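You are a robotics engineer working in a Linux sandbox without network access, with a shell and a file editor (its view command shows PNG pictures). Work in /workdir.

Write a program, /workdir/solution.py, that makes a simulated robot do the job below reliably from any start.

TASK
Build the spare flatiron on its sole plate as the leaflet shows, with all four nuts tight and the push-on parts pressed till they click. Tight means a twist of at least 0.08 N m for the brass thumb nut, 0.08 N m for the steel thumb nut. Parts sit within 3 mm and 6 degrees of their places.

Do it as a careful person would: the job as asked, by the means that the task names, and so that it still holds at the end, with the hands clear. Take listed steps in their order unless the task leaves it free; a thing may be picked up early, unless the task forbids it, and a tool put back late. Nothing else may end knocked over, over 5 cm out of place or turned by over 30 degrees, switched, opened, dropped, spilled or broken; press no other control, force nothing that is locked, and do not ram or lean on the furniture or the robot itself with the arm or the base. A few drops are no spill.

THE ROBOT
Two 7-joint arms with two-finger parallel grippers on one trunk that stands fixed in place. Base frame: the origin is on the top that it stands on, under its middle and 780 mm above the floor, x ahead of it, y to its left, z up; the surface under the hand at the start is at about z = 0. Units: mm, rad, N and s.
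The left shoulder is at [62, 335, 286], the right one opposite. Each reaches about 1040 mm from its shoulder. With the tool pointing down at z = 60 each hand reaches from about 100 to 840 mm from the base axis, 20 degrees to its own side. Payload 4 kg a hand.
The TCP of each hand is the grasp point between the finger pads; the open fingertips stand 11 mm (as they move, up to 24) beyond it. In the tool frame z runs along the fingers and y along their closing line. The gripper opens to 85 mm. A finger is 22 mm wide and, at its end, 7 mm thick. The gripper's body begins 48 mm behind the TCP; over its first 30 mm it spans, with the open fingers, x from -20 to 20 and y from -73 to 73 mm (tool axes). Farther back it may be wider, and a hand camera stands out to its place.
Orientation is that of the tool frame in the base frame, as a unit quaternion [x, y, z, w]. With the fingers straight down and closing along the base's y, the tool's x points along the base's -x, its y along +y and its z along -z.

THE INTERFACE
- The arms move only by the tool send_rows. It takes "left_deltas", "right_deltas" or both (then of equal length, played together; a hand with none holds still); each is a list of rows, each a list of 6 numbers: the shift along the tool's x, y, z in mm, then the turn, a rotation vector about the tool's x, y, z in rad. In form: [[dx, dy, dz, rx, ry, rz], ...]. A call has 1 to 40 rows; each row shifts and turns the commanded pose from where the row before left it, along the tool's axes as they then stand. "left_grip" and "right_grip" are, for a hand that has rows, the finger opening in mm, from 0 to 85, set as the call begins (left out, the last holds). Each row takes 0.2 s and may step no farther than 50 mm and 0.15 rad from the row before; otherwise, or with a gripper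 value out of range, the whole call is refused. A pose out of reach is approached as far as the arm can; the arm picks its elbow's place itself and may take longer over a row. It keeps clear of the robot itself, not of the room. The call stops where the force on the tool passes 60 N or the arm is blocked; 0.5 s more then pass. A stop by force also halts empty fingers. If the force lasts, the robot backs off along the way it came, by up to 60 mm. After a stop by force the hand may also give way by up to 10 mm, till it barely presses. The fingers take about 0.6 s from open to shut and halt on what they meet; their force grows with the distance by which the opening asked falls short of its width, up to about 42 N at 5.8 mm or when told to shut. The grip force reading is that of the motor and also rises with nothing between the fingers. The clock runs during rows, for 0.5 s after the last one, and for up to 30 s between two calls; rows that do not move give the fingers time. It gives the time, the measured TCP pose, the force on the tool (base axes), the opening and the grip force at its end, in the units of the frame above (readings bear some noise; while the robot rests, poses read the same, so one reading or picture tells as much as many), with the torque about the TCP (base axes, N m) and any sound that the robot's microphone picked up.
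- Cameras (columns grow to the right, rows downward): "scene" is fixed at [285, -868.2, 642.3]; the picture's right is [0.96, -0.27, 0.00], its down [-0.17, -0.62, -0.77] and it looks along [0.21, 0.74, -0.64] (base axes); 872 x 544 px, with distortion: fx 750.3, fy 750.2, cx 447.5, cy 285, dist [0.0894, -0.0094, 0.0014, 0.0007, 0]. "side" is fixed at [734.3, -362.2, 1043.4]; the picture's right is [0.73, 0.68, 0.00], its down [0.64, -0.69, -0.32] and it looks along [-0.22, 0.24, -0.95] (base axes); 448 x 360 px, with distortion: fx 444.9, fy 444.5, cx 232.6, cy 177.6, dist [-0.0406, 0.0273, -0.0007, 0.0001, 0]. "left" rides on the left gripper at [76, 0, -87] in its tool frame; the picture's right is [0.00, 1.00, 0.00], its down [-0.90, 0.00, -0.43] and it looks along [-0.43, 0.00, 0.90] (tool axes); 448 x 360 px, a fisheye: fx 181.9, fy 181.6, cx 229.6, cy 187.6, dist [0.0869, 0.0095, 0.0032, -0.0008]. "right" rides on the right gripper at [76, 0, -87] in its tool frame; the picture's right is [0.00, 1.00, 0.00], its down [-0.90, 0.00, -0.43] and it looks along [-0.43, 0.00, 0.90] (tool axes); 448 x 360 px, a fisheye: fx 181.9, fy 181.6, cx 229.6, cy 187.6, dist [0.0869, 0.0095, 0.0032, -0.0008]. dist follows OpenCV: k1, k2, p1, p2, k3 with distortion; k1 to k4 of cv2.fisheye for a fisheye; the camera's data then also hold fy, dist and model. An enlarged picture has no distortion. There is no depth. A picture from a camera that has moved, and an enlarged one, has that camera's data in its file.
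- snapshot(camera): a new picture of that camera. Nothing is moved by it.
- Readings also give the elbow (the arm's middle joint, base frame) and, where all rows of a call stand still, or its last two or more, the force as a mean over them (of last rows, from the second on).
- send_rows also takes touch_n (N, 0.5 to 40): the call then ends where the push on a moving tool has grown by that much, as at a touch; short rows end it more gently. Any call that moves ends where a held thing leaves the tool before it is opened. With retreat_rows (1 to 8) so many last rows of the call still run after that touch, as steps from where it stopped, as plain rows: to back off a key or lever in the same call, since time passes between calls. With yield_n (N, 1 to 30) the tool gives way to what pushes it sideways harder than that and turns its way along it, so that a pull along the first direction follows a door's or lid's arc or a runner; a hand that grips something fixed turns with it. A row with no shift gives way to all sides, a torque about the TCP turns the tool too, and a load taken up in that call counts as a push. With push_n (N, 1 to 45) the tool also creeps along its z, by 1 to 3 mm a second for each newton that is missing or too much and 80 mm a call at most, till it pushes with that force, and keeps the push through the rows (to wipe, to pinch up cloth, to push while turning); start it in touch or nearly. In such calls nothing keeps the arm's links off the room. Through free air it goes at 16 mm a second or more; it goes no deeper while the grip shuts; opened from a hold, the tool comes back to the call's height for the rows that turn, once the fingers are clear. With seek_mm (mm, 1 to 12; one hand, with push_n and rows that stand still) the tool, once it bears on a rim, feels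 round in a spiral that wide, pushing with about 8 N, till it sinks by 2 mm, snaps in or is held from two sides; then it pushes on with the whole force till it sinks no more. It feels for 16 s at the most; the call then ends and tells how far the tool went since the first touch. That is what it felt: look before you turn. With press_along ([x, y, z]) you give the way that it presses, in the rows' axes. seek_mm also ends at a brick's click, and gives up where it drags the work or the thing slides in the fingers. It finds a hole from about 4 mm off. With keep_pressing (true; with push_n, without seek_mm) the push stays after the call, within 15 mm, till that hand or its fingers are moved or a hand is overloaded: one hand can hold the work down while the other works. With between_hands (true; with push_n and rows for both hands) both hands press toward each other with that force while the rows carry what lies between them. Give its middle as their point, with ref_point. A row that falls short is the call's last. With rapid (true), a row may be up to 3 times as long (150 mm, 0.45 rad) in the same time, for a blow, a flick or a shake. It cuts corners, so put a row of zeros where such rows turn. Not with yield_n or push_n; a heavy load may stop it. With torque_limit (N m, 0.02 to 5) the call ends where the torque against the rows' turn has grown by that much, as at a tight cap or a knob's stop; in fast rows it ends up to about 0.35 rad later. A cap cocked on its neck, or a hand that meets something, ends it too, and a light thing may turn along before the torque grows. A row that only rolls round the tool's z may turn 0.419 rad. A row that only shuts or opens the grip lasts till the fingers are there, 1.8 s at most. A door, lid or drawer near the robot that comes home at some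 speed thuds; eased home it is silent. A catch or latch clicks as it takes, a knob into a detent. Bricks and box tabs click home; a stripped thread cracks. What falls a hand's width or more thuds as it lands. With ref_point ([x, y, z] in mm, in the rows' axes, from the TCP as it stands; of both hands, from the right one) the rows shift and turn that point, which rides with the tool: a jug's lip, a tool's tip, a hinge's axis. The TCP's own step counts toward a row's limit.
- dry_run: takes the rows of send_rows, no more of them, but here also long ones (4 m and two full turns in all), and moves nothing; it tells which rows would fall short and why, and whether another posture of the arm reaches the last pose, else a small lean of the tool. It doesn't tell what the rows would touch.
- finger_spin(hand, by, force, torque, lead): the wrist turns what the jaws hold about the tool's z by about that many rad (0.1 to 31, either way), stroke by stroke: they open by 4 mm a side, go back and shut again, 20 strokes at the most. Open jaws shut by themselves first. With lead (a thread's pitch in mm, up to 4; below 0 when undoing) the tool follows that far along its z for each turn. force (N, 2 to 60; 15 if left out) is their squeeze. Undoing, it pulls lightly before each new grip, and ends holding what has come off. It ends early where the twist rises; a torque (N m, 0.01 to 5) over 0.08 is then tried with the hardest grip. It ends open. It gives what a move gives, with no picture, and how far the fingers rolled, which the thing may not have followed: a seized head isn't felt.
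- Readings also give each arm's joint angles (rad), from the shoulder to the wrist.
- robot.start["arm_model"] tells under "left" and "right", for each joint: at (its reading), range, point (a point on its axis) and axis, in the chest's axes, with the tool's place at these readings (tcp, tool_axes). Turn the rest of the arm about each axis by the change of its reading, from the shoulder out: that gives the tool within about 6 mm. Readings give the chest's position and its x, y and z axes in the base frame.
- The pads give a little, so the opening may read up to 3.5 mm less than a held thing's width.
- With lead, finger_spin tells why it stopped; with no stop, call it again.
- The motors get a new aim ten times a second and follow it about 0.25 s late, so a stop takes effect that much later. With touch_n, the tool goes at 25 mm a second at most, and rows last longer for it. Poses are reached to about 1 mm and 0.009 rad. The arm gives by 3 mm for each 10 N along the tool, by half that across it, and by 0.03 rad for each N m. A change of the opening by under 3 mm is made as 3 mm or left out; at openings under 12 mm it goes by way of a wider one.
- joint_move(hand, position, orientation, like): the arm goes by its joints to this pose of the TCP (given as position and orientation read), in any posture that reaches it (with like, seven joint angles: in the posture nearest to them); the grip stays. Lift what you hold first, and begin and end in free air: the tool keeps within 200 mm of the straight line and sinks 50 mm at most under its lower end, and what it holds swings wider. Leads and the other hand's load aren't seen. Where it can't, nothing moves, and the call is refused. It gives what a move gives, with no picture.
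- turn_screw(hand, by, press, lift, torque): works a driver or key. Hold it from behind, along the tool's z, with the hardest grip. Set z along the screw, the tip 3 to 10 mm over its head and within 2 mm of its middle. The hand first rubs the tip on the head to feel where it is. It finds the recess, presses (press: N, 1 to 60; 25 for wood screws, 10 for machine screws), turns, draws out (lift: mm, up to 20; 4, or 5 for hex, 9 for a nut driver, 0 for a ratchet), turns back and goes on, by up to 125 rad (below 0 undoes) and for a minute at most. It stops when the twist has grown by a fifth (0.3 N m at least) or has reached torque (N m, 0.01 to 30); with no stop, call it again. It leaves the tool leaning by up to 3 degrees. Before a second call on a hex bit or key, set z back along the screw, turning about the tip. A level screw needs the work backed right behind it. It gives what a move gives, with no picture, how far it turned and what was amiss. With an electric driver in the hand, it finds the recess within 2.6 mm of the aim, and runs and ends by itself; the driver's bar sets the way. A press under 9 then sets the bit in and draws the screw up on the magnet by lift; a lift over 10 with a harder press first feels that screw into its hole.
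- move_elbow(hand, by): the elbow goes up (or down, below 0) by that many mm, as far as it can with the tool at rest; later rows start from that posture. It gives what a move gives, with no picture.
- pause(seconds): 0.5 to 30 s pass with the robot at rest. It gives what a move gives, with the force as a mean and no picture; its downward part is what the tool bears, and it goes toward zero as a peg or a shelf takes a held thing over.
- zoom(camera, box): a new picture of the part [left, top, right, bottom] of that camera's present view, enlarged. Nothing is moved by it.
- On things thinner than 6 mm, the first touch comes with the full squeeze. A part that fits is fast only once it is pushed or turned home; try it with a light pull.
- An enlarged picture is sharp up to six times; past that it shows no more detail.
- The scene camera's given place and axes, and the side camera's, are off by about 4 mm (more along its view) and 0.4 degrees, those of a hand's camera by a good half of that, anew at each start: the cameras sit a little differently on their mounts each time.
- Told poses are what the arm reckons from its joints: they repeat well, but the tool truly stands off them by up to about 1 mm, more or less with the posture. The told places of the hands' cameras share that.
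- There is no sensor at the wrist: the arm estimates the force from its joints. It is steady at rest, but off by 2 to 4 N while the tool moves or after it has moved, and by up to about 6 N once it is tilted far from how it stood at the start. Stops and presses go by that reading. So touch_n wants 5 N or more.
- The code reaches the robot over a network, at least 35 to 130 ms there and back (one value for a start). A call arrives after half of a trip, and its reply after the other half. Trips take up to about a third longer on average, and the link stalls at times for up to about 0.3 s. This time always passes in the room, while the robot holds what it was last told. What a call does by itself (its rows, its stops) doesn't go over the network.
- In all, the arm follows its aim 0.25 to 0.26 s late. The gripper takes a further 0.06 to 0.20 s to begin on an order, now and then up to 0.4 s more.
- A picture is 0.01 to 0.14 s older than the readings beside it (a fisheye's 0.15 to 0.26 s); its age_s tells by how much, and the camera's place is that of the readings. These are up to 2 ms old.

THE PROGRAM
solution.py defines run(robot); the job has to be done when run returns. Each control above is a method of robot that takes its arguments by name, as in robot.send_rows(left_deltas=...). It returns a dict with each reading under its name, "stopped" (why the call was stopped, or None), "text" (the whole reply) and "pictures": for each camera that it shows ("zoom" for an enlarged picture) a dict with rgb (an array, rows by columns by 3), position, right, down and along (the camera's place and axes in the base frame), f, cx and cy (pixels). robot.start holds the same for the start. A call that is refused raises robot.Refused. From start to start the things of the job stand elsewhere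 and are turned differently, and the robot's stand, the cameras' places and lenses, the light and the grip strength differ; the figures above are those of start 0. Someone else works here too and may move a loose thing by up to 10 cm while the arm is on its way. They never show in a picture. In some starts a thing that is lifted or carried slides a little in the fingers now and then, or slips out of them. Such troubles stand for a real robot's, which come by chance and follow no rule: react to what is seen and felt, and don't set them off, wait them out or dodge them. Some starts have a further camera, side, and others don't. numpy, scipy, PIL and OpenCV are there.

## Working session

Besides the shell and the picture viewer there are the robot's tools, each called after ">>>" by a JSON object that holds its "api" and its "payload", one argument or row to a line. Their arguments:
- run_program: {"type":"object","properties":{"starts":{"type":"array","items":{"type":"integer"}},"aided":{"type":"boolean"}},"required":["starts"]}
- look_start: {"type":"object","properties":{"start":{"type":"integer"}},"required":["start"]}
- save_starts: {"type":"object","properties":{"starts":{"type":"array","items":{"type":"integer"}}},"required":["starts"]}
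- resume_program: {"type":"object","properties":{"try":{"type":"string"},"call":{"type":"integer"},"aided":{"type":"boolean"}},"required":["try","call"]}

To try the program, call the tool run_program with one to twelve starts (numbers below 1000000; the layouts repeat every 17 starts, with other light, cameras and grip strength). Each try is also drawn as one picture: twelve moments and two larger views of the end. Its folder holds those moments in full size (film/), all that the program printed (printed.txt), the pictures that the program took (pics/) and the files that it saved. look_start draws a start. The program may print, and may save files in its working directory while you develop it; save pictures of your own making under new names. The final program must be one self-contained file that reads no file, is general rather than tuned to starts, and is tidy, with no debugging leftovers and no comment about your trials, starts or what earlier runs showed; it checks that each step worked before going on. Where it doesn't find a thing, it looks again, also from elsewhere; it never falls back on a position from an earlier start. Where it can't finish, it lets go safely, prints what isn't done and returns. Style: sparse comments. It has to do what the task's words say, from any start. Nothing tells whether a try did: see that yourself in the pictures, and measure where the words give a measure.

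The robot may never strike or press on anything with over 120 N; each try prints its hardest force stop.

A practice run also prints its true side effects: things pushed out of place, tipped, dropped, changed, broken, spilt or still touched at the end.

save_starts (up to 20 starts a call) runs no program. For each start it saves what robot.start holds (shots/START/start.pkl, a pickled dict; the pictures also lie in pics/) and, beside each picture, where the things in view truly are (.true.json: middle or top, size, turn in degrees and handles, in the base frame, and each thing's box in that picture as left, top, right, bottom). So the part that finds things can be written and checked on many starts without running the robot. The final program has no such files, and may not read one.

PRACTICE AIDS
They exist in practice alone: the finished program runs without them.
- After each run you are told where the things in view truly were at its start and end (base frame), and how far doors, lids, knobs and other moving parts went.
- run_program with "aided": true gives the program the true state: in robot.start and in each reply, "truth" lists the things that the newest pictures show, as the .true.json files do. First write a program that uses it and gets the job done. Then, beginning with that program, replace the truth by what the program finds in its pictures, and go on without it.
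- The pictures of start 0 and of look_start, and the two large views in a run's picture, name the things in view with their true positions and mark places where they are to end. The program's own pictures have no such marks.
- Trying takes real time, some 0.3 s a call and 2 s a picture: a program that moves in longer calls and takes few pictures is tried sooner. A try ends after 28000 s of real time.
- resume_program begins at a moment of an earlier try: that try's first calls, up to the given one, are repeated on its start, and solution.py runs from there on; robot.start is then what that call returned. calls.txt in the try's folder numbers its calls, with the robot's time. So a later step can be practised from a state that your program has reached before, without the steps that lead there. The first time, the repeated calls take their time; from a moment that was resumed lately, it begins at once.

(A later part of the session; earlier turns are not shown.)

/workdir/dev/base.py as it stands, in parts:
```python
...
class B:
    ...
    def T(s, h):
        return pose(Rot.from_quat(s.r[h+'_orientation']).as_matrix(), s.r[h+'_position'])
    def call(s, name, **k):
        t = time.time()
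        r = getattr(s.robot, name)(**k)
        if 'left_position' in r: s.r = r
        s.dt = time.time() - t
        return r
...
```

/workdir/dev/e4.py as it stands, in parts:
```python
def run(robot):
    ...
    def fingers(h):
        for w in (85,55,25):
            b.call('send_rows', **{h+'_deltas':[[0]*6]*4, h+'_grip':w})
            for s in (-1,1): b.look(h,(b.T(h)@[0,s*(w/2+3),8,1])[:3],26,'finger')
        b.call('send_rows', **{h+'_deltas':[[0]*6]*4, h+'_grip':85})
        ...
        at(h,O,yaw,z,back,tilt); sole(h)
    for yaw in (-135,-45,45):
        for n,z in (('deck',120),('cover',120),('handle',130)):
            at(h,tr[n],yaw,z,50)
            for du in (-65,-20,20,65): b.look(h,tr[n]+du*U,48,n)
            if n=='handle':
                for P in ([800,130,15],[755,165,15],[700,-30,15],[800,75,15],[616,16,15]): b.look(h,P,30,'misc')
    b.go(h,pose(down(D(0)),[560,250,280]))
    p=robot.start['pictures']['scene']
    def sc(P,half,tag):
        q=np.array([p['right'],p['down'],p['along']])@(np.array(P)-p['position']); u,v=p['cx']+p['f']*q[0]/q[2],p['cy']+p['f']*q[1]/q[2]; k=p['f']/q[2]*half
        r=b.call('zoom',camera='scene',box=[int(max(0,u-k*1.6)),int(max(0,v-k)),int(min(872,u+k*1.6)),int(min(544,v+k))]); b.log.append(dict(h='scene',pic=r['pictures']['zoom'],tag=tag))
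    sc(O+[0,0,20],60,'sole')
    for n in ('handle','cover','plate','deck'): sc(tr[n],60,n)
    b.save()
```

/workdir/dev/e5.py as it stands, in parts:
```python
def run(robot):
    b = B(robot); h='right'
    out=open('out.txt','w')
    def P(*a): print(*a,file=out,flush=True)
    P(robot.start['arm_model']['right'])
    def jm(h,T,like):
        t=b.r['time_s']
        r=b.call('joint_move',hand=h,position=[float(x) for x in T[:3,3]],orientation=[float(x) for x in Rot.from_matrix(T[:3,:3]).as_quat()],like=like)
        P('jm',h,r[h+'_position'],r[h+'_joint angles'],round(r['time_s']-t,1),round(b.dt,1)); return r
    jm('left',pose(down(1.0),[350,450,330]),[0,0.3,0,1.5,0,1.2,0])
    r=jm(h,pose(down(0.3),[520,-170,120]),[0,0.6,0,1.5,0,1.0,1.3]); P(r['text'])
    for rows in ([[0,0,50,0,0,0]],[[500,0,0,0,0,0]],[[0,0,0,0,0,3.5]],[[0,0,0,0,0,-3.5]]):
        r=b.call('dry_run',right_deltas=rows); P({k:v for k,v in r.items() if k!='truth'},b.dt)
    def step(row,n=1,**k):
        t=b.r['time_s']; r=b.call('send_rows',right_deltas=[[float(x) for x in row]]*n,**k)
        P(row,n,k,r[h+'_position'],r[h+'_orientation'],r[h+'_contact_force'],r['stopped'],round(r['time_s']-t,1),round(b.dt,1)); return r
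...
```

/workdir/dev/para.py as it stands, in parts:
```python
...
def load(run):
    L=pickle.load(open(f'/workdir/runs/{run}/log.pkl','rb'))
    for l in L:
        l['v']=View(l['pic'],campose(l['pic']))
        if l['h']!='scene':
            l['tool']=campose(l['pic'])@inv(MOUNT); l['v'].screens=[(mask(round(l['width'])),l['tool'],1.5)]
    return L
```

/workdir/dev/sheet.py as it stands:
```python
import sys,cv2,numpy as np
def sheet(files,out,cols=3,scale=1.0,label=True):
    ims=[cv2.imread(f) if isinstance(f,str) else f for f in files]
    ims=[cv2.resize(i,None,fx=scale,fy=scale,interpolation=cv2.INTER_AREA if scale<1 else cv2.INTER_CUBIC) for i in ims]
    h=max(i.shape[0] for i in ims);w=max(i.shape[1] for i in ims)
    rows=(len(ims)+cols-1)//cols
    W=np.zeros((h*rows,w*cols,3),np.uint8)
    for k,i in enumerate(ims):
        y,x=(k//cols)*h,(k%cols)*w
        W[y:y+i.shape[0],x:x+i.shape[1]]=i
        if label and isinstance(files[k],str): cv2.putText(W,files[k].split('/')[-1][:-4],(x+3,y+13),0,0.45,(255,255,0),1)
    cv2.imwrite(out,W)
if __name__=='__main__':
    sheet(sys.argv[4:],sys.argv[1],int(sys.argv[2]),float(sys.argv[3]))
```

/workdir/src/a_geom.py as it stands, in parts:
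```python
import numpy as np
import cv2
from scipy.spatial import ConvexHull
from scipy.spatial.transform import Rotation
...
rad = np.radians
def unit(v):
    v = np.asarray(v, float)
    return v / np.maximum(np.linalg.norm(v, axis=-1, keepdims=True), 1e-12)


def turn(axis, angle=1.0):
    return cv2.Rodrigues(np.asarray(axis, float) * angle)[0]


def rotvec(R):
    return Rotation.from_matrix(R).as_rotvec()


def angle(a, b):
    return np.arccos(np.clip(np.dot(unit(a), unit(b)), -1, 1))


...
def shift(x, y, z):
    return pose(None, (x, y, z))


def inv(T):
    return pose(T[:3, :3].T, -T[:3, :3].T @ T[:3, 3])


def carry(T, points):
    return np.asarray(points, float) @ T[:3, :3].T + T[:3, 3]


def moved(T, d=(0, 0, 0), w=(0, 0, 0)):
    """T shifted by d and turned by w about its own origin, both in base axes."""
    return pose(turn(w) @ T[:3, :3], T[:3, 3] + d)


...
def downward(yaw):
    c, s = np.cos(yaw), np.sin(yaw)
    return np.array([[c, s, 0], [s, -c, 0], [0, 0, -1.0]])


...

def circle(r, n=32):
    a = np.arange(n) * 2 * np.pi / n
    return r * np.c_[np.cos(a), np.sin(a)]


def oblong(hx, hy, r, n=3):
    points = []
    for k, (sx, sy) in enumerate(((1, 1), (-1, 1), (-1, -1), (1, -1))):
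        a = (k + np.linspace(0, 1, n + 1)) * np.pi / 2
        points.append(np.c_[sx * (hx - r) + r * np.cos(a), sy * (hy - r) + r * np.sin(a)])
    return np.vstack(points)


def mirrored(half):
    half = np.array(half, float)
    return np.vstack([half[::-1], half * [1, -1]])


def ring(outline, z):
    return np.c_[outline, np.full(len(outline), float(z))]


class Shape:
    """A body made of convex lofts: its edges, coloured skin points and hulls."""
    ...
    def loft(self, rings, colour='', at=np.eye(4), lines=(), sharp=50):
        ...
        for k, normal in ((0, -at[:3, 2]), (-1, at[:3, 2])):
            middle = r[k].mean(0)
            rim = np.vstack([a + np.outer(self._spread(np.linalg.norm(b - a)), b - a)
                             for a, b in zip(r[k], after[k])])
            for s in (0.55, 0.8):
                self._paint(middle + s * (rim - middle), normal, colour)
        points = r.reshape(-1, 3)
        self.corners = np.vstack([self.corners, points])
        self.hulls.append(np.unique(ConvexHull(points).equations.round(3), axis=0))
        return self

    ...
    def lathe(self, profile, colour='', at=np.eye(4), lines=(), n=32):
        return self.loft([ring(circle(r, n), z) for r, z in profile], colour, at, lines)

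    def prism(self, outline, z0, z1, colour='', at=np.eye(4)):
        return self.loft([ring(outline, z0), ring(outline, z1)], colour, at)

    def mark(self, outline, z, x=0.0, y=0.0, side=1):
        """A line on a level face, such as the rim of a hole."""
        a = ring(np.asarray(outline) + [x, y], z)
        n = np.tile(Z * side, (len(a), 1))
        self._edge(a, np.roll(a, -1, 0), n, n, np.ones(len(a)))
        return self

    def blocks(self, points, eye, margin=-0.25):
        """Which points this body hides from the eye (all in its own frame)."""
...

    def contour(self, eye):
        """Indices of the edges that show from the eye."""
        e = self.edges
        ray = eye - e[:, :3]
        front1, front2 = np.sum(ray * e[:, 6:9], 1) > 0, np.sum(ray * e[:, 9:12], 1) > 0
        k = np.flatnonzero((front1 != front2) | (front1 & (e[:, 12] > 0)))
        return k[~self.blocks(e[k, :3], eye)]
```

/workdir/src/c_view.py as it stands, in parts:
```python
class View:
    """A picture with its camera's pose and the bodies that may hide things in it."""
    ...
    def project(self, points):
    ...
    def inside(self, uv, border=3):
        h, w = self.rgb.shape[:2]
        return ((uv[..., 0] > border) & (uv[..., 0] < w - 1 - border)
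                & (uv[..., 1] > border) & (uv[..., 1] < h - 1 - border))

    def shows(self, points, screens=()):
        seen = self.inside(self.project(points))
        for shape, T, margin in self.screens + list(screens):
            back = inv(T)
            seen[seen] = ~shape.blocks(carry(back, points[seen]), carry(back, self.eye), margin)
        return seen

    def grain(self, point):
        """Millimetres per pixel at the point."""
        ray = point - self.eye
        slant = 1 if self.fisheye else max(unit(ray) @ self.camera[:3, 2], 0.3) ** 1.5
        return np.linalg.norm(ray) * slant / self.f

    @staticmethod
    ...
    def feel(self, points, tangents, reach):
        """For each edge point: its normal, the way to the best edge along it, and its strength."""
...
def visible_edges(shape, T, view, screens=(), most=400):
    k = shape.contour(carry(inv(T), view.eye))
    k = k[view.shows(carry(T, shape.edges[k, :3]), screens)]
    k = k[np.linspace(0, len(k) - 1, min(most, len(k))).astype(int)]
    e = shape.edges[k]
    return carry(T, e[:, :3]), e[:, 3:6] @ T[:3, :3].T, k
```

```bash
cd /workdir
python3 - <<'EOF'
import re
s=open('src/a_geom.py').read()
s=s.replace('''import numpy as np
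import cv2
''','''"""Builds the flatiron on its sole plate, in the leaflet's order. Units: mm, rad, N."""
from functools import lru_cache

import cv2
import numpy as np
''')
s=s.replace('''    def contour(self, eye):''','''    def distance(self, points):
        return np.min([(points @ hull[:, :3].T + hull[:, 3]).max(1) for hull in self.hulls], 0)

    @property
    def bounds(self):
        return self.corners.min(0), self.corners.max(0)

    def contour(self, eye):''')
s=s.replace('''        self.hulls.append(np.unique(ConvexHull(points).equations.round(3), axis=0))''','''        self.hulls.append(np.unique(ConvexHull(points).equations.round(4), axis=0))''')
s=s.replace('''def circle(''','''def wrap(a):
    return (a + np.pi) % (2 * np.pi) - np.pi


def apart(A, B):
    """Distance and angle between two poses."""
    return np.linalg.norm(A[:3, 3] - B[:3, 3]), np.linalg.norm(rotvec(A[:3, :3].T @ B[:3, :3]))


def carry_all(poses, points):
    return np.einsum('nij,mj->nmi', poses[:, :3, :3], points) + poses[:, None, :3, 3]


def circle(''')
open('src/a_geom.py','w').write(s.rstrip()+'\n')
EOF
cat > src/b_parts.py <<'EOF'


# The iron's frame: origin on top of the sole at its thick post, x toward the tip.
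SOLE_LINE = mirrored([(-95.3, 39.6), (-91.6, 43.3), (-30, 43.5), (-15, 43.0), (0, 41.7), (15, 39.25), (30, 35.6),
                      (45, 31.0), (60, 25.35), (75, 18.35), (90, 9.9), (103.4, 1.5)])
PLATE_LINE = mirrored([(-66, 24), (-62, 28), (-30, 28), (-15, 27.7), (0, 26.45), (15, 24.1), (30, 20.75),
                       (45, 16.4), (67, 8.1)])
DECK_LINE = mirrored([(-91.7, 24.8), (-87.6, 28.9), (-30, 28.95), (-15, 28.75), (0, 27.8), (15, 26.05), (30, 23.5),
                      (45, 20.2), (60, 16.1), (75.8, 10.85)])
PLATE_HOLES = [(56, 0, 3.2), (-56, 0, 3.2), (18, 0, 3.2), (0, 0, 4.2), (-30, 19, 3.7), (-30, -19, 3.7)]
STUDS = [(56, 0, 2.3, 59.6), (-56, 0, 2.3, 59.6), (-30, 19, 2.45, 21.5), (-30, -19, 2.45, 21.5), (0, 0, 2.95, 25),
         (18, 0, 2.0, 26), (-78.5, 13, 1.9, 10), (-78.5, -13, 1.9, 10)]
SOLE_THICKNESS, BOARD_THICKNESS = 7, 9


def with_pin(shape, x, y, r, z0, z1, colour):
    return shape.lathe([(r, z0), (r, z1 - 0.55 * r), (0.62 * r, z1)], colour, shift(x, y, 0), n=16)


def with_holes(shape, z, holes):
    for x, y, r in holes:
        shape.mark(circle(r, 24), z, x, y)
    return shape


def drum(r, h, colour, top=0.0, bottom=0.0, bevel=0.35):
    shape = Shape(0.7).lathe([(r - bevel, 0), (r, bevel), (r, h - bevel), (r - bevel, h)], colour, lines=(1, 2))
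    if top:
        shape.mark(circle(top, 24), h)
    if bottom:
        shape.mark(circle(bottom, 24), 0, side=-1)
    return shape


def make_sole():
    shape = Shape(1.2).prism(SOLE_LINE, -SOLE_THICKNESS, 0, 'metal')
    for x, y, r, h in STUDS:
        with_pin(shape, x, y, r, 0, h, 'metal')
    return shape


def make_jig():
    shape = Shape(2).prism(oblong(6, 29.4, 0.5, 1), -SOLE_THICKNESS, -2, 'brown', shift(-102.3, 0, 0))
    for side in (1, -1):
        shape.prism(oblong(27, 6.1, 0.5, 1), -SOLE_THICKNESS, -2, 'brown', shift(-57.15, side * 50.4, 0))
        front = pose(turn(Z, -side * rad(24)), (69.45, side * 28.56, 0))
        shape.prism(oblong(18, 6.3, 0.5, 1), -SOLE_THICKNESS, -2, 'brown', front)
    return shape


def make_cover():
    top = DECK_LINE * [0.996, 0.985]
    shape = Shape(1.2).loft([ring(SOLE_LINE * 0.995, 0), ring(SOLE_LINE * 0.995, 3), ring(top, 34)], 'metal')
    return with_holes(shape.prism(top, 34, 40, 'metal'), 40, [(56, 0, 3.8), (-56, 0, 3.8), (0, 0, 7.8)])


def make_thermostat():
    shape = Shape(0.7).prism(oblong(19, 9, 2) + [8, 0], 0, 8, 'blue').lathe([(6, 8), (6, 11)], 'brass')
    for side in (1, -1):
        shape.prism(oblong(8.2, 1.75, 0.05, 1) + [17.8, side * 5.77], 8, 8.5, 'brass')
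    return with_holes(with_pin(shape, 0, 0, 2.2, 11, 18, 'brass'), 8, [(18, 0, 2.65)])


def make_block():
    shape = with_pin(Shape(0.7).prism(oblong(7.9, 21, 1.8), 0, 12.4, 'brown'), 0, 0, 1.9, 12.4, 19, 'brass')
    return with_holes(shape, 12.4, [(0, 13, 2.63), (0, -13, 2.63)])


def make_bulb():
    dome = [(5.95 * np.cos(a), 11.2 + 5.6 * np.sin(a)) for a in np.linspace(0, 1.4, 5)]
    return Shape(0.7).lathe([(5.6, 0), (6, 0.4), (6, 7)], 'metal').lathe([(5.95, 7)] + dome, 'white')


def make_handle():
    shape = Shape(1.2)
    section = [(5, 44), (1.5, 45.5), (0, 49), (0, 59), (1.5, 62.5), (5, 64)]
    shape.loft([ring(oblong(74.3 - i, 12 - i, 5.3 - i), z) for i, z in section], 'red')
    for x in (56, -56):
        shape.lathe([(13.2, 0), (13.2, 13), (11.3, 31)], 'red', shift(x, 0, 0))
        shape.lathe([(11.3, 31), (12.2, 46)], 'red', shift(x, 0, 0))
    shape.lathe([(8.8, 63.5), (8.8, 65)], 'black', shift(-58.5, 0, 0))
    shape.lathe([(6.3, 63.5), (6.3, 67.4)], 'brass', shift(54, 0, 0))
    return with_pin(with_pin(shape, -58.5, 0, 2.9, 65, 75.5, 'black'), 54, 0, 1.8, 67.4, 73.5, 'brass')


class Hold:
    """A way to pinch a part: the closing line (None: any across its axis) and the patch that the pads meet."""

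    def __init__(self, line, width, low, high):
        self.line, self.width = line, width
        spans = [np.linspace(a, b, max(1, int(round(b - a)) + 1)) for a, b in zip(low, high)]
        self.patch = np.stack(np.meshgrid(*spans), -1).reshape(-1, 3)
        self.middle = self.patch.mean(0)


def round_holds(r, z0, z1, length=0):
    holds = [Hold(None, 2 * r, (0, 0, z0), (0, 0, z1))]
    if length:
        holds.append(Hold(Z, length, (-0.6 * r, -0.6 * r, length / 2), (0.6 * r, 0.6 * r, length / 2)))
    return holds


class Kind:
    """fit: 'loose', 'push' or 'screw'. turns: how many ways round it goes on (0: any)."""

    def __init__(self, name, shape, holds, fit='loose', turns=0, reversible=False):
        self.name, self.shape, self.holds = name, shape, holds
        self.fit, self.turns, self.reversible = fit, turns, reversible
        low, high = shape.bounds
        self.middle, self.size = (low + high) / 2, high - low
        self.radius = np.linalg.norm(shape.corners - self.middle, axis=1).max()


SOLE = Kind('sole plate', make_sole(), [], turns=1)
JIG = Kind('jig', make_jig(), [], turns=1)
ELEMENT = Kind('heating element', with_holes(Shape(1.2).prism(PLATE_LINE, 0, 4, 'beige'), 4, PLATE_HOLES),
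               [Hold(Y, 56, (-33, 0, 0), (-13, 0, 4))], turns=1)
PLATE = Kind('pressure plate', with_holes(Shape(1.2).prism(PLATE_LINE, 0, 7, 'black'), 7, PLATE_HOLES),
             [Hold(Y, 56, (-33, 0, 0), (-13, 0, 7))], turns=1)
BRASS = Kind('brass nut', drum(8, 10, 'brass', 2.82, 2.82), round_holds(8, 0.5, 9.5, 10), 'screw', reversible=True)
STEEL = Kind('steel nut', drum(8.5, 12, 'metal', 2.82, 2.82), round_holds(8.5, 0.5, 11.5, 12), 'screw', reversible=True)
SPACER = Kind('spacer', drum(7.1, 8, 'white', 3.55, 3.55), round_holds(7, 0.5, 7.5, 8), reversible=True)
THERMOSTAT = Kind('thermostat', make_thermostat(),
                  [Hold(Y, 18, (-3, 0, 0), (17, 0, 8)), Hold(X, 38, (8, -7, 0), (8, 7, 8))], 'push', turns=1)
SPINDLE = Kind('spindle', with_pin(drum(6, 23.5, 'yellow'), 0, 0, 2.8, 23.5, 30, 'metal'),
               round_holds(6, 0.5, 23), 'push')
BLOCK = Kind('terminal block', make_block(),
             [Hold(Y, 42, (-6, 0, 0), (6, 0, 12)), Hold(X, 16, (0, -10, 0), (0, 10, 12))], 'push', turns=2)
FUSE = Kind('fuse', drum(6, 14, 'green', 4.4), round_holds(6, 0.5, 13.5, 14), 'push')
COVER = Kind('cover', make_cover(), [Hold(Y, 58, (-33, 0, 34), (-13, 0, 40))], turns=1)
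DECK = Kind('deck', with_holes(Shape(1.2).prism(DECK_LINE, 0, 9, 'red'), 9, [(56, 0, 3.45), (-56, 0, 3.45), (0, 0, 7.1)]),
            [Hold(Y, 58, (-33, 0, 0), (-13, 0, 9))], turns=1)
KNOB = Kind('knob', drum(17.9, 12, 'black'), round_holds(18, 0.5, 11.5, 12), 'push')
HANDLE = Kind('handle', make_handle(),
              [Hold(Y, 24, (-10, 0, 49), (10, 0, 59)), Hold(Z, 20, (-10, -7, 54), (10, 7, 54)),
               Hold(X, 26.4, (56, 0, 0), (56, 0, 14)), Hold(X, 26.4, (-56, 0, 0), (-56, 0, 14))], 'push', turns=1)
BULB = Kind('bulb', make_bulb(), round_holds(6, 0.5, 11), 'push')
SLEEVE = Kind('cord sleeve', drum(8, 14, 'grey', bottom=4.6).lathe([(7.55, 14), (5.8, 37.7)], 'grey'),
              round_holds(8, 0.5, 14), 'push')
CAP = Kind('lamp cap', drum(9.45, 24.2, 'orange', bottom=7.6), round_holds(9.5, 0.5, 23.5, 24), 'push')


class Step:
    """A part, the earlier step whose part takes it (None: the sole), and its seat and pin tops in that one's frame."""

    def __init__(self, kind, host, seat, pins):
        self.kind, self.host, self.seat, self.pins = kind, host, shift(*seat), np.array(pins, float)
        self.rise = self.pins[:, 2].max() - seat[2]


LONG_STUDS = [(56, 0, 59.6), (-56, 0, 59.6)]
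LEAFLET = {
    'element': Step(ELEMENT, None, (0, 0, 0), LONG_STUDS),
    'plate': Step(PLATE, None, (0, 0, 4), LONG_STUDS),
    'left brass nut': Step(BRASS, None, (-30, 19, 11), [(-30, 19, 21.5)]),
    'right brass nut': Step(BRASS, None, (-30, -19, 11), [(-30, -19, 21.5)]),
    'spacer': Step(SPACER, None, (0, 0, 11), [(0, 0, 25)]),
    'thermostat': Step(THERMOSTAT, None, (0, 0, 19), [(0, 0, 25), (18, 0, 26)]),
    'spindle': Step(SPINDLE, 'thermostat', (0, 0, 11), [(0, 0, 18)]),
    'block': Step(BLOCK, None, (-78.5, 0, 0), [(-78.5, 13, 10), (-78.5, -13, 10)]),
    'fuse': Step(FUSE, 'block', (0, 0, 12.4), [(0, 0, 19)]),
    'cover': Step(COVER, None, (0, 0, 0), LONG_STUDS),
    'deck': Step(DECK, None, (0, 0, 40), LONG_STUDS),
    'front steel nut': Step(STEEL, None, (56, 0, 49), [(56, 0, 59.6)]),
    'rear steel nut': Step(STEEL, None, (-56, 0, 49), [(-56, 0, 59.6)]),
    'knob': Step(KNOB, 'spindle', (0, 0, 23.5), [(0, 0, 30)]),
    'handle': Step(HANDLE, 'deck', (0, 0, 9), [(56, 0, 21), (-56, 0, 21)]),
    'bulb': Step(BULB, 'handle', (54, 0, 67.4), [(54, 0, 73.5)]),
    'sleeve': Step(SLEEVE, 'handle', (-58.5, 0, 65), [(-58.5, 0, 75.5)]),
    'cap': Step(CAP, 'bulb', (0, 0, -2.9), [(0, 0, 16.8)]),
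}


class Body:
    def __init__(self, kind, T):
        self.kind, self.shape, self.pose = kind, kind.shape, T

    @property
    def middle(self):
        return carry(self.pose, self.kind.middle)

    @property
    def tilt(self):
        return angle(self.pose[:3, 2], Z)
EOF
python3 - <<'EOF'
s=open('/workdir/src/c_view.py').read()
s=s.replace('''        for shape, T, margin in self.screens + list(screens):
            back = inv(T)
            seen[seen] = ~shape.blocks(carry(back, points[seen]), carry(back, self.eye), margin)
        return seen
''','''        for shape, T, margin in self.screens + list(screens):
            back = inv(T)
            local, eye = carry(back, points[seen]), carry(back, self.eye)
            low, high = shape.bounds
            rays = local - eye
            t = np.clip(rays @ ((low + high) / 2 - eye) / np.sum(rays * rays, 1), 0, 1)
            near = np.linalg.norm(eye + t[:, None] * rays - (low + high) / 2, axis=1) < np.linalg.norm(high - low) / 2 + 2
            if near.any():
                seen[np.flatnonzero(seen)[near]] = ~shape.blocks(local[near], eye, margin)
        return seen
''')
s=s.rstrip()+'''


def edge_gaps(shape, T, views, reach, screens):
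    """Visible edge points, their normals, the gaps to the pictures' edges, and weights."""
    rows = [np.zeros((0, 9))]
    for view in views:
        points, tangents, k = visible_edges(shape, T, view, screens)
        if len(points) > 3:
            grain = view.grain(points.mean(0))
            span = max(reach, 2.5 * grain)
            normals, gaps, strength = view.feel(points, tangents, span)
            weight = strength * np.maximum(0, 1 - (gaps / span / 1.2) ** 2) ** 2
            rows.append(np.c_[points, normals, gaps, weight, shape.edges[k, 13] / (0.15 ** 2 + grain ** 2) / 4])
    rows = np.vstack(rows)
    return rows[:, :3], rows[:, 3:6], rows[:, 6], rows[:, 7], rows[:, 8]


def fit(shape, T, views, reaches, spread, axes=np.eye(3), screens=(), pivot=None, start=None):
    """The pose near T at which the shape's edges meet the pictures'; spread is T's doubt in shift and turn."""
    pivot = np.mean(shape.bounds, 0) if pivot is None else pivot
    prior, now = 1 / np.square(spread), T if start is None else start
    for reach in reaches:
        points, normals, gaps, weight, worth = edge_gaps(shape, now, views, reach, screens)
        centre = carry(now, pivot)
        J = np.c_[normals @ axes, np.cross(points - centre, normals) @ axes]
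        gone = np.r_[(centre - carry(T, pivot)) @ axes, rotvec(now[:3, :3] @ T[:3, :3].T) @ axes]
        d = np.zeros(6)
        for _ in range(4):
            w = weight * worth / (1 + ((gaps - J @ d) / (reach / 3)) ** 2) / max(1, reach)
            d = np.linalg.solve(J.T @ (J * w[:, None]) + np.diag(prior), J.T @ (w * gaps) - prior * gone)
        R = turn(axes @ d[3:]) @ now[:3, :3]
        now = pose(R, centre + axes @ d[:3] - R @ pivot)
    return now


def support(shape, T, views, screens=(), reach=0.5):
    """The share of the shape's visible edges that the pictures bear out."""
    _, _, _, weight, worth = edge_gaps(shape, T, views, reach, screens)
    return float(weight @ worth / worth.sum()) if len(weight) > 10 else 0.0
'''
open('/workdir/src/c_view.py','w').write(s)
EOF
cat > src/d_arm.py <<'EOF'


PITCH = np.arctan2(0.4307, 0.9025)
MOUNT = pose(np.array([Y, [-np.cos(PITCH), 0, -np.sin(PITCH)], [-np.sin(PITCH), 0, np.cos(PITCH)]]).T, (75.7, 0, -86.8))
PAD_HALF, PAD_THICK, PAD_LENGTH = 11.0, 6.6, 37.5
SWIVELS = rad(np.arange(-60, 61, 15))


class Trouble(Exception):
    pass


def tip(width):
    """How far the fingertips stand beyond the TCP at this opening."""
    return 11 + np.sqrt(57.27 ** 2 - (width / 2 - 5.78) ** 2) - np.sqrt(57.27 ** 2 - 36.72 ** 2)


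@lru_cache(None)
def pads(width):
    """The pads' edges, as the hand's camera sees them."""
    a, r, half = np.linspace(0, np.pi / 2, 5), 4.7, 10.92
    corner = np.c_[half - r + r * np.cos(a), r * np.sin(a) - r]
    outline = np.vstack([[[-half, -PAD_LENGTH], [half, -PAD_LENGTH]], corner, corner[::-1] * [-1, 1]])
    at, inner = pose(turn(X, np.pi / 2), (0, 0, tip(width))), width / 2 + 0.15
    shape = Shape(0.7).prism(outline, -inner - 6.55, -inner, at=at).prism(outline, inner, inner + 6.55, at=at)
    y, z = np.abs(shape.edges[:, 1]), shape.edges[:, 2] - tip(width)
    shape.edges = shape.edges[(z > -30) & ((y < inner + 6.4) | (z > -7))]
    return shape


@lru_cache(None)
def finger_screen(width):
    shape, end = Shape(50), tip(width)
    for side in (1, -1):
        shape.prism(oblong(11, 3.3, 0.1, 1) + [0, side * (width / 2 + 3.3)], end - 38, end)
        shape.prism(oblong(7.5, 4, 0.1, 1) + [0, side * (width / 2 + 10)], end - 38, end - 6)
        shape.prism(oblong(17, 16, 0.1, 1) + [0, side * (width / 2 + 16)], -80, end - 37)
    return shape.prism(oblong(20, 35, 0.1, 1), -85, -47)


@lru_cache(None)
def gripper_balls(width, shut):
    """Balls (x, y, z, r) that fill the hand at an opening, with the fingers as long as they get at `shut`."""
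    h, end = width / 2, tip(width)
    balls = [(x, h + y, tip(shut) - z, 0) for x in np.linspace(-PAD_HALF, PAD_HALF, 5) for y in (0, PAD_THICK)
             for z in (0, 5, 11, 19, 28, 37)]
    balls += [(x, h + 11, end - z, 2.7) for x in (-5, 0, 5) for z in (8.5, 16, 24, 32)]
    heel, pivot = np.array([h + 25.7, end - 51]), np.array([30.6, -83.1])
    knuckle = pivot + 0.556 * turn(Z, rad(-56))[:2, :2] @ (heel - pivot)
    toe, root = np.array([h + 7.8, end - 44.7]), np.array([12.7, -76.6])
    for side in (1, -1):
        balls += [(side * 7, *(heel + t * (knuckle - heel)), 7) for t in (0, 0.33, 0.66, 1)]
        balls += [(side * x, *(toe + t * (root - toe)), 6.5) for t, x in ((0, 8.5), (0.2, 9), (0.4, 13), (0.7, 13))]
        balls += [(side * 4, *(toe + heel) / 2, 7)]
    balls += [(0, 18, -60, 12), (0, 22, -85, 20), (62, 25, -150, 28)]
    balls += [(x, -y, z, r) for x, y, z, r in balls]
    balls += [(0, 0, -60, 12), (-44, 0, -94, 19), (-44, 0, -108, 19), (81, 0, -98, 22), (0, 0, -130, 42)]
    return np.array(balls + [(0, 0, z, 46) for z in range(-170, -320, -35)])


def zyz(R, bend):
    """Angles about z, y and z that make up R; bend picks the sign of the middle one."""
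    return (np.arctan2(bend * R[..., 1, 2], bend * R[..., 0, 2]), bend * np.arccos(np.clip(R[..., 2, 2], -1, 1)),
            np.arctan2(bend * R[..., 2, 1], -bend * R[..., 2, 0]))


class Rig:
    """The robot's calls and its latest readings."""

    def __init__(self, robot):
        self.robot, self.now = robot, robot.start
        self.arms = [Arm(self, side) for side in ('right', 'left')]

    def call(self, name, **args):
        reply = getattr(self.robot, name)(**args)
        trace(name, args, reply)  #dev
        if 'left_position' in reply:
            self.now = reply
        return reply


class Arm:
    def __init__(self, rig, side):
        self.rig, self.side = rig, side
        start, model = rig.now, rig.now['arm_model'][side]
        joints = np.array(model['point'])
        self.chest = np.array(start['chest axes']).T
        self.shoulder = start['chest position'] + self.chest @ [*joints[0, :2], joints[1, 2]]
        self.upper, self.fore, self.hand = np.linalg.norm(np.diff([*joints[1::2], model['tcp']], axis=0), axis=1)
        self.limits = np.array(model['range'])
        self.aim, self.mount, self.lens = self.pose, MOUNT, start['pictures'][side]

    def reading(self, name):
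        return np.array(self.rig.now[f'{self.side}_{name}'])

    @property
    def pose(self):
        return pose(Rotation.from_quat(self.reading('orientation')).as_matrix(), self.reading('position'))

    @property
    def width(self):
        return float(self.reading('width'))

    def solve(self, poses, swivels=SWIVELS):
        """For each pose, swivel and wrist bend: joint angles, their room to the limits, and the elbow and wrist."""
        R = (self.chest.T @ poses[:, :3, :3])[:, None]
        wrist = ((poses[:, :3, 3] - self.shoulder) @ self.chest)[:, None] - self.hand * R[..., 2]
        d = np.linalg.norm(wrist, axis=-1, keepdims=True)
        line = wrist / d
        across = unit(np.cross(Z, line))
        along = np.minimum((self.upper ** 2 - self.fore ** 2 + d * d) / (2 * d), self.upper - 0.01)
        s = np.asarray(swivels)[..., None]
        elbow = along * line + np.sqrt(self.upper ** 2 - along ** 2) * (np.cos(s) * np.cross(line, across) + np.sin(s) * across)
        u, f = unit(elbow), unit(wrist - elbow)
        n = unit(np.cross(u, f))
        upper, fore = (np.stack([np.cross(n, v), n, v], -1) for v in (u, f))
        a1, a2, a3 = zyz(upper, np.where(upper[..., 2, 0] < 0, 1, -1))
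        a4 = np.arccos(np.clip(np.sum(u * f, -1), -1, 1))
        rest = np.swapaxes(fore, -1, -2) @ R @ turn(Z, np.pi)
        q = np.concatenate([np.stack([a1, a2, -a3, a4, -a5, a6, -a7], -1)
                            for a5, a6, a7 in (zyz(rest, 1), zyz(rest, -1))], 1)
        room = np.minimum(q - self.limits[:, 0], self.limits[:, 1] - q).min(-1)
        room = np.minimum(room, np.tile(a4, 2) - 0.2)
        room = np.where(d[..., 0] < self.upper + self.fore, room, -1)
        elbow, wrist = (np.tile(np.broadcast_to(v, u.shape), (1, 2, 1)) @ self.chest.T + self.shoulder for v in (elbow, wrist))
        return q, room, elbow, wrist

    def rows(self, poses, step):
        rows, A = [], self.aim
        for B in poses:
            w, d = rotvec(A[:3, :3].T @ B[:3, :3]), B[:3, 3] - A[:3, 3]
            n = max(1, int(np.ceil(max(np.linalg.norm(d) / step, np.linalg.norm(w) / 0.145) - 1e-6)))
            rows += [[*map(float, d @ A[:3, :3] @ turn(w * i / n) / n), *map(float, w / n)] for i in range(n)]
            A = B
        return rows

    def can_follow(self, poses):
        """Whether the arm, as it stands, can go along these poses."""
        poses = [poses[i] for i in np.unique(np.linspace(0, len(poses) - 1, 14).round().astype(int))]
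        rows, A = [], self.aim
        for B in poses:
            rows.append([*map(float, (B[:3, 3] - A[:3, 3]) @ A[:3, :3]), *map(float, rotvec(A[:3, :3].T @ B[:3, :3]))])
            A = B
        return 'short' not in self.rig.call('dry_run', **{f'{self.side}_deltas': rows})['text']

    def move(self, *poses, grip=None, step=45.0, still=0, **options):
        rows = self.rows(poses, step) + [[0.0] * 6] * still
        if grip is not None:
            options[f'{self.side}_grip'] = float(np.clip(grip, 0, 85))
        pieces = int(np.ceil(len(rows) / 40))
        for k in range(pieces):
            piece = rows[k * len(rows) // pieces:(k + 1) * len(rows) // pieces]
            reply = self.rig.call('send_rows', **{f'{self.side}_deltas': piece}, **options)
            if reply['stopped']:
                break
        self.aim = poses[-1] if poses else self.aim
        self.follow(reply['stopped'] or 'push_n' in options)
        return reply

    def follow(self, lost=False):
        """Keep the reckoning of the commanded pose in step with the readings."""
        now = self.pose
        distance, twist = apart(self.aim, now)
        share = 1 if lost or distance > 2 or twist > 0.03 else 0.3
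        self.aim = moved(self.aim, share * (now - self.aim)[:3, 3], share * rotvec(now[:3, :3] @ self.aim[:3, :3].T))

    def grip(self, width):
        return self.move(grip=width, still=1)

    def swing_to(self, T, like):
        try:
            self.rig.call('joint_move', hand=self.side, position=[*map(float, T[:3, 3])], like=[*map(float, like)],
                          orientation=[*map(float, Rotation.from_matrix(T[:3, :3]).as_quat())])
        except self.rig.robot.Refused:
            return False
        self.aim = T
        self.follow()
        return apart(T, self.pose)[0] < 10

    def look(self, point, radius):
        """An enlarged picture of what lies round the point, or None if it is out of view."""
        lens = View(self.lens, self.pose @ self.mount)
        middle, half = lens.project(point), max(radius / lens.grain(point), 16)
        if not lens.inside(middle, 8) or angle(point - lens.eye, lens.camera[:3, 2]) > 1.05:
            return None
        box = np.clip(np.r_[middle - half, middle + half], 0, np.tile(lens.rgb.shape[1::-1], 2))
        picture = self.rig.call('zoom', camera=self.side, box=[int(round(b)) for b in box])['pictures']['zoom']
        axes = np.array([picture[k] for k in ('right', 'down', 'along')]).T
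        tool = pose(Rotation.from_matrix(axes @ MOUNT[:3, :3].T).as_matrix(), self.reading('position'))
        view = View(picture, tool @ self.mount, [(finger_screen(round(self.width)), tool, 0.6)])
        view.tool = tool
        return view

    def calibrate(self):
        """Finds where the camera sits on the hand, from pictures of the fingers."""
        shots = []
        for width in (85, 55, 25):
            self.move(grip=width, still=5)
            for side in (1, -1):
                view = self.look(carry(self.pose, [0, side * (width / 2 + 3), tip(width) - 12]), 24)
                view.screens = []
                shots.append((view, pads(width)))
        gone = np.zeros(6)
        for reach in (4, 3, 2.5, 2, 1.5, 1, 0.7, 0.5, 0.4, 0.3):
            mount = moved(MOUNT, gone[:3], gone[3:])
            found = []
            for view, shape in shots:
                view.camera = mount
                found.append(edge_gaps(shape, np.eye(4), [view], reach, ()))
            points, normals, gaps, weight, worth = map(np.concatenate, zip(*found))
            J = -np.c_[normals, np.cross(points - mount[:3, 3], normals)]
            prior, d = 1 / np.r_[[5.0] * 3, [0.004 if reach < 1.2 else 1e-4] * 3] ** 2, np.zeros(6)
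            for _ in range(4):
                w = weight * worth / (1 + ((gaps - J @ d) / (reach / 3)) ** 2)
                d = np.linalg.solve(J.T @ (J * w[:, None]) + np.diag(prior), J.T @ (w * gaps) - prior * gone)
            gone += d
        self.mount = moved(MOUNT, gone[:3], gone[3:])
        say('calibration', self.side, gone[:3], np.degrees(gone[3:]), weight.mean())  #dev
        return weight.mean() > 0.3
EOF
cat > dev/lib.py <<'EOF'
import sys,pickle,glob,time,json
import numpy as np
def say(*a): print(*[np.round(x,2) if isinstance(x,(np.ndarray,float,np.floating)) else x for x in a])
def trace(*a): pass
def show(*a,**k): pass
for f in sorted(glob.glob('/workdir/src/[a-y]_*.py')): exec(compile(open(f).read(),f,'exec'))
sys.path.insert(0,'/workdir/dev')
from sheet import sheet
np.set_printoptions(suppress=True,linewidth=200,precision=2)
class Fake:
    Refused=KeyError
    def __init__(s,n): s.start=pickle.load(open(f'/workdir/shots/{n}/start.pkl','rb'))
EOF
python3 - <<'EOF'
import time; t=time.time()
exec(open('/workdir/dev/lib.py').read()); print('load',time.time()-t)
rig=Rig(Fake(0)); r,l=rig.arms
print(r.shoulder,r.upper,r.fore,r.hand)
def test(a,T,q0):
    sw=rad(np.arange(-100,100,1.)); q,room,e,w=a.solve(T[None],sw); k=np.abs(q[0]-q0).max(1).argmin(); print(q0,q[0,k],np.degrees(sw[k%200]),room[0,k],e[0,k])
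test(r,pose(downward(.3),(520,-170,120)),np.array([0.796, 0.712, 0.756, 1.656, -0.56, 1.004, 0.449]))
test(l,l.pose,l.reading('joint angles'))
test(l,pose(downward(1.),(350,450,330)),np.array([-0.11, 0.009, 0.291, 1.778, -0.002, 1.356, -0.597]))
EOF
```

```text
Traceback (most recent call last):
  File "<stdin>", line 2, in <module>
  File "<string>", line 6, in <module>
  File "/workdir/src/b_parts.py", line 130, in <module>
    COVER = Kind('cover', make_cover(), [Hold(Y, 58, (-33, 0, 34), (-13, 0, 40))], turns=1)
                          ~~~~~~~~~~^^
  File "/workdir/src/b_parts.py", line 53, in make_cover
    shape = Shape(1.2).loft([ring(SOLE_LINE * 0.995, 0), ring(SOLE_LINE * 0.995, 3), ring(top, 34)], 'metal')
  File "/workdir/src/a_geom.py", line 132, in loft
    r = carry(at, np.array(rings))
                  ~~~~~~~~^^^^^^^
ValueError: setting an array element with a sequence. The requested array has an inhomogeneous shape after 1 dimensions. The detected shape was (3,) + inhomogeneous part.
```

```bash
cd /workdir && python3 - <<'EOF'
s=open('src/b_parts.py').read()
s=s.replace("ring(SOLE_LINE * 0.995, 0), ring(SOLE_LINE * 0.995, 3)","ring(SKIRT_LINE, 0), ring(SKIRT_LINE, 3)")
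s=s.replace("PLATE_HOLES =","SKIRT_LINE = mirrored([(-95, 39), (-91, 43), (-30, 43), (-15, 42.6), (0, 41.3), (15, 38.8), (35, 33.8), (55, 27),\n                       (78, 16.5), (102, 1.5)])\nPLATE_HOLES =",1)
open('src/b_parts.py','w').write(s)
EOF
cat > /tmp/t.py <<'EOF'
import time; t=time.time()
exec(open('/workdir/dev/lib.py').read()); print('load',time.time()-t)
rig=Rig(Fake(0)); r,l=rig.arms
print(r.shoulder,r.upper,r.fore,r.hand)
def test(a,T,q0):
    sw=rad(np.arange(-100,100,1.)); q,room,e,w=a.solve(T[None],sw); k=np.abs(q[0]-q0).max(1).argmin(); print(q0,q[0,k],np.degrees(sw[k%200]),room[0,k],e[0,k])
test(r,pose(downward(.3),(520,-170,120)),np.array([0.796, 0.712, 0.756, 1.656, -0.56, 1.004, 0.449]))
test(l,l.pose,l.reading('joint angles'))
test(l,pose(downward(1.),(350,450,330)),np.array([-0.11, 0.009, 0.291, 1.778, -0.002, 1.356, -0.597]))
EOF
python3 /tmp/t.py
```

```text
load 0.6037542819976807
[  59.83 -330.11  285.9 ] 420.9168088827055 314.41127524311213 309.5000161550884
[ 0.8   0.71  0.76  1.66 -0.56  1.    0.45] [ 0.78  0.73  0.74  1.64 -0.57  1.    0.44] 28.0 0.891815035452779 [ 258.37 -131.82  599.64]
[ 0.3   0.39 -0.39  1.34  0.15  1.43  2.46] [-1.27  0.65 -1.35  1.35  0.64  1.61  3.14] -48.00000000000001 -0.08534924434149938 [136.82  85.9  619.99]
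[-0.11  0.01  0.29  1.78 -0.    1.36 -0.6 ] [-0.22  0.02 -0.63  1.77  0.01  1.36  0.59] -1.0 0.6862831550182431 [ 68.05 328.05 706.6 ]
```

```bash
cd /workdir && python3 - <<'EOF'
s=open('src/d_arm.py').read()
s=s.replace('''        self.upper, self.fore, self.hand = np.linalg.norm(np.diff([*joints[1::2], model['tcp']], axis=0), axis=1)
''','''        links = np.diff([*joints[1::2], model['tcp']], axis=0)
        self.upper, self.fore, self.hand = np.linalg.norm(links, axis=1)
        self.senses = np.ones(7)
        self.senses[::2] = np.sign(np.sum(np.array(model['axis'])[::2] * [Z, *links], 1))
''')
s=s.replace("np.stack([a1, a2, -a3, a4, -a5, a6, -a7], -1)","np.stack([a1, a2, a3, a4, a5, a6, a7], -1) * self.senses")
open('src/d_arm.py','w').write(s)
EOF
echo 'print(r.senses,l.senses); print(np.array(rig.now["arm_model"]["left"]["axis"]))
test(l,pose(np.array([[0,0,1],[-1,0,0],[0,-1,0.]]).T@turn(Y,-.1),(520,170,190)),np.array([-0.972, 1.616, -1.379, 1.688, 0.04, 0.841, 1.728]))' >> /tmp/t.py; python3 /tmp/t.py
```

```text
load 0.5911219120025635
[  59.83 -330.11  285.9 ] 420.9168088827055 314.41127524311213 309.5000161550884
[ 0.8   0.71  0.76  1.66 -0.56  1.    0.45] [ 0.78  0.73  0.74  1.64 -0.57  1.    0.44] 28.0 0.891815035452779 [ 258.37 -131.82  599.64]
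[ 0.3   0.39 -0.39  1.34  0.15  1.43  2.46] [ 0.31  0.38 -0.38  1.35  0.14  1.43  2.46] 10.0 0.5949600409227687 [209.24 282.81 676.48]
[-0.11  0.01  0.29  1.78 -0.    1.36 -0.6 ] [-0.39  0.02  0.    1.77 -0.    1.36 -0.61] 0.0 0.6863734391727334 [ 66.19 332.47 706.62]
[ 1.  1. -1.  1. -1.  1. -1.] [-1.  1.  1.  1.  1.  1.  1.]
[[ 0.    0.   -1.  ]
 [ 0.3   0.95  0.  ]
 [ 0.37 -0.11  0.92]
 [ 0.61  0.78 -0.14]
 [ 0.77 -0.62 -0.14]
 [ 0.63  0.78  0.  ]
 [ 0.   -0.   -1.  ]]
[-0.97  1.62 -1.38  1.69  0.04  0.84  1.73] [-1.    1.6  -1.39  1.72  0.03  0.84  1.71] 83.0 0.602743100821048 [288.12 683.28 275.14]
```

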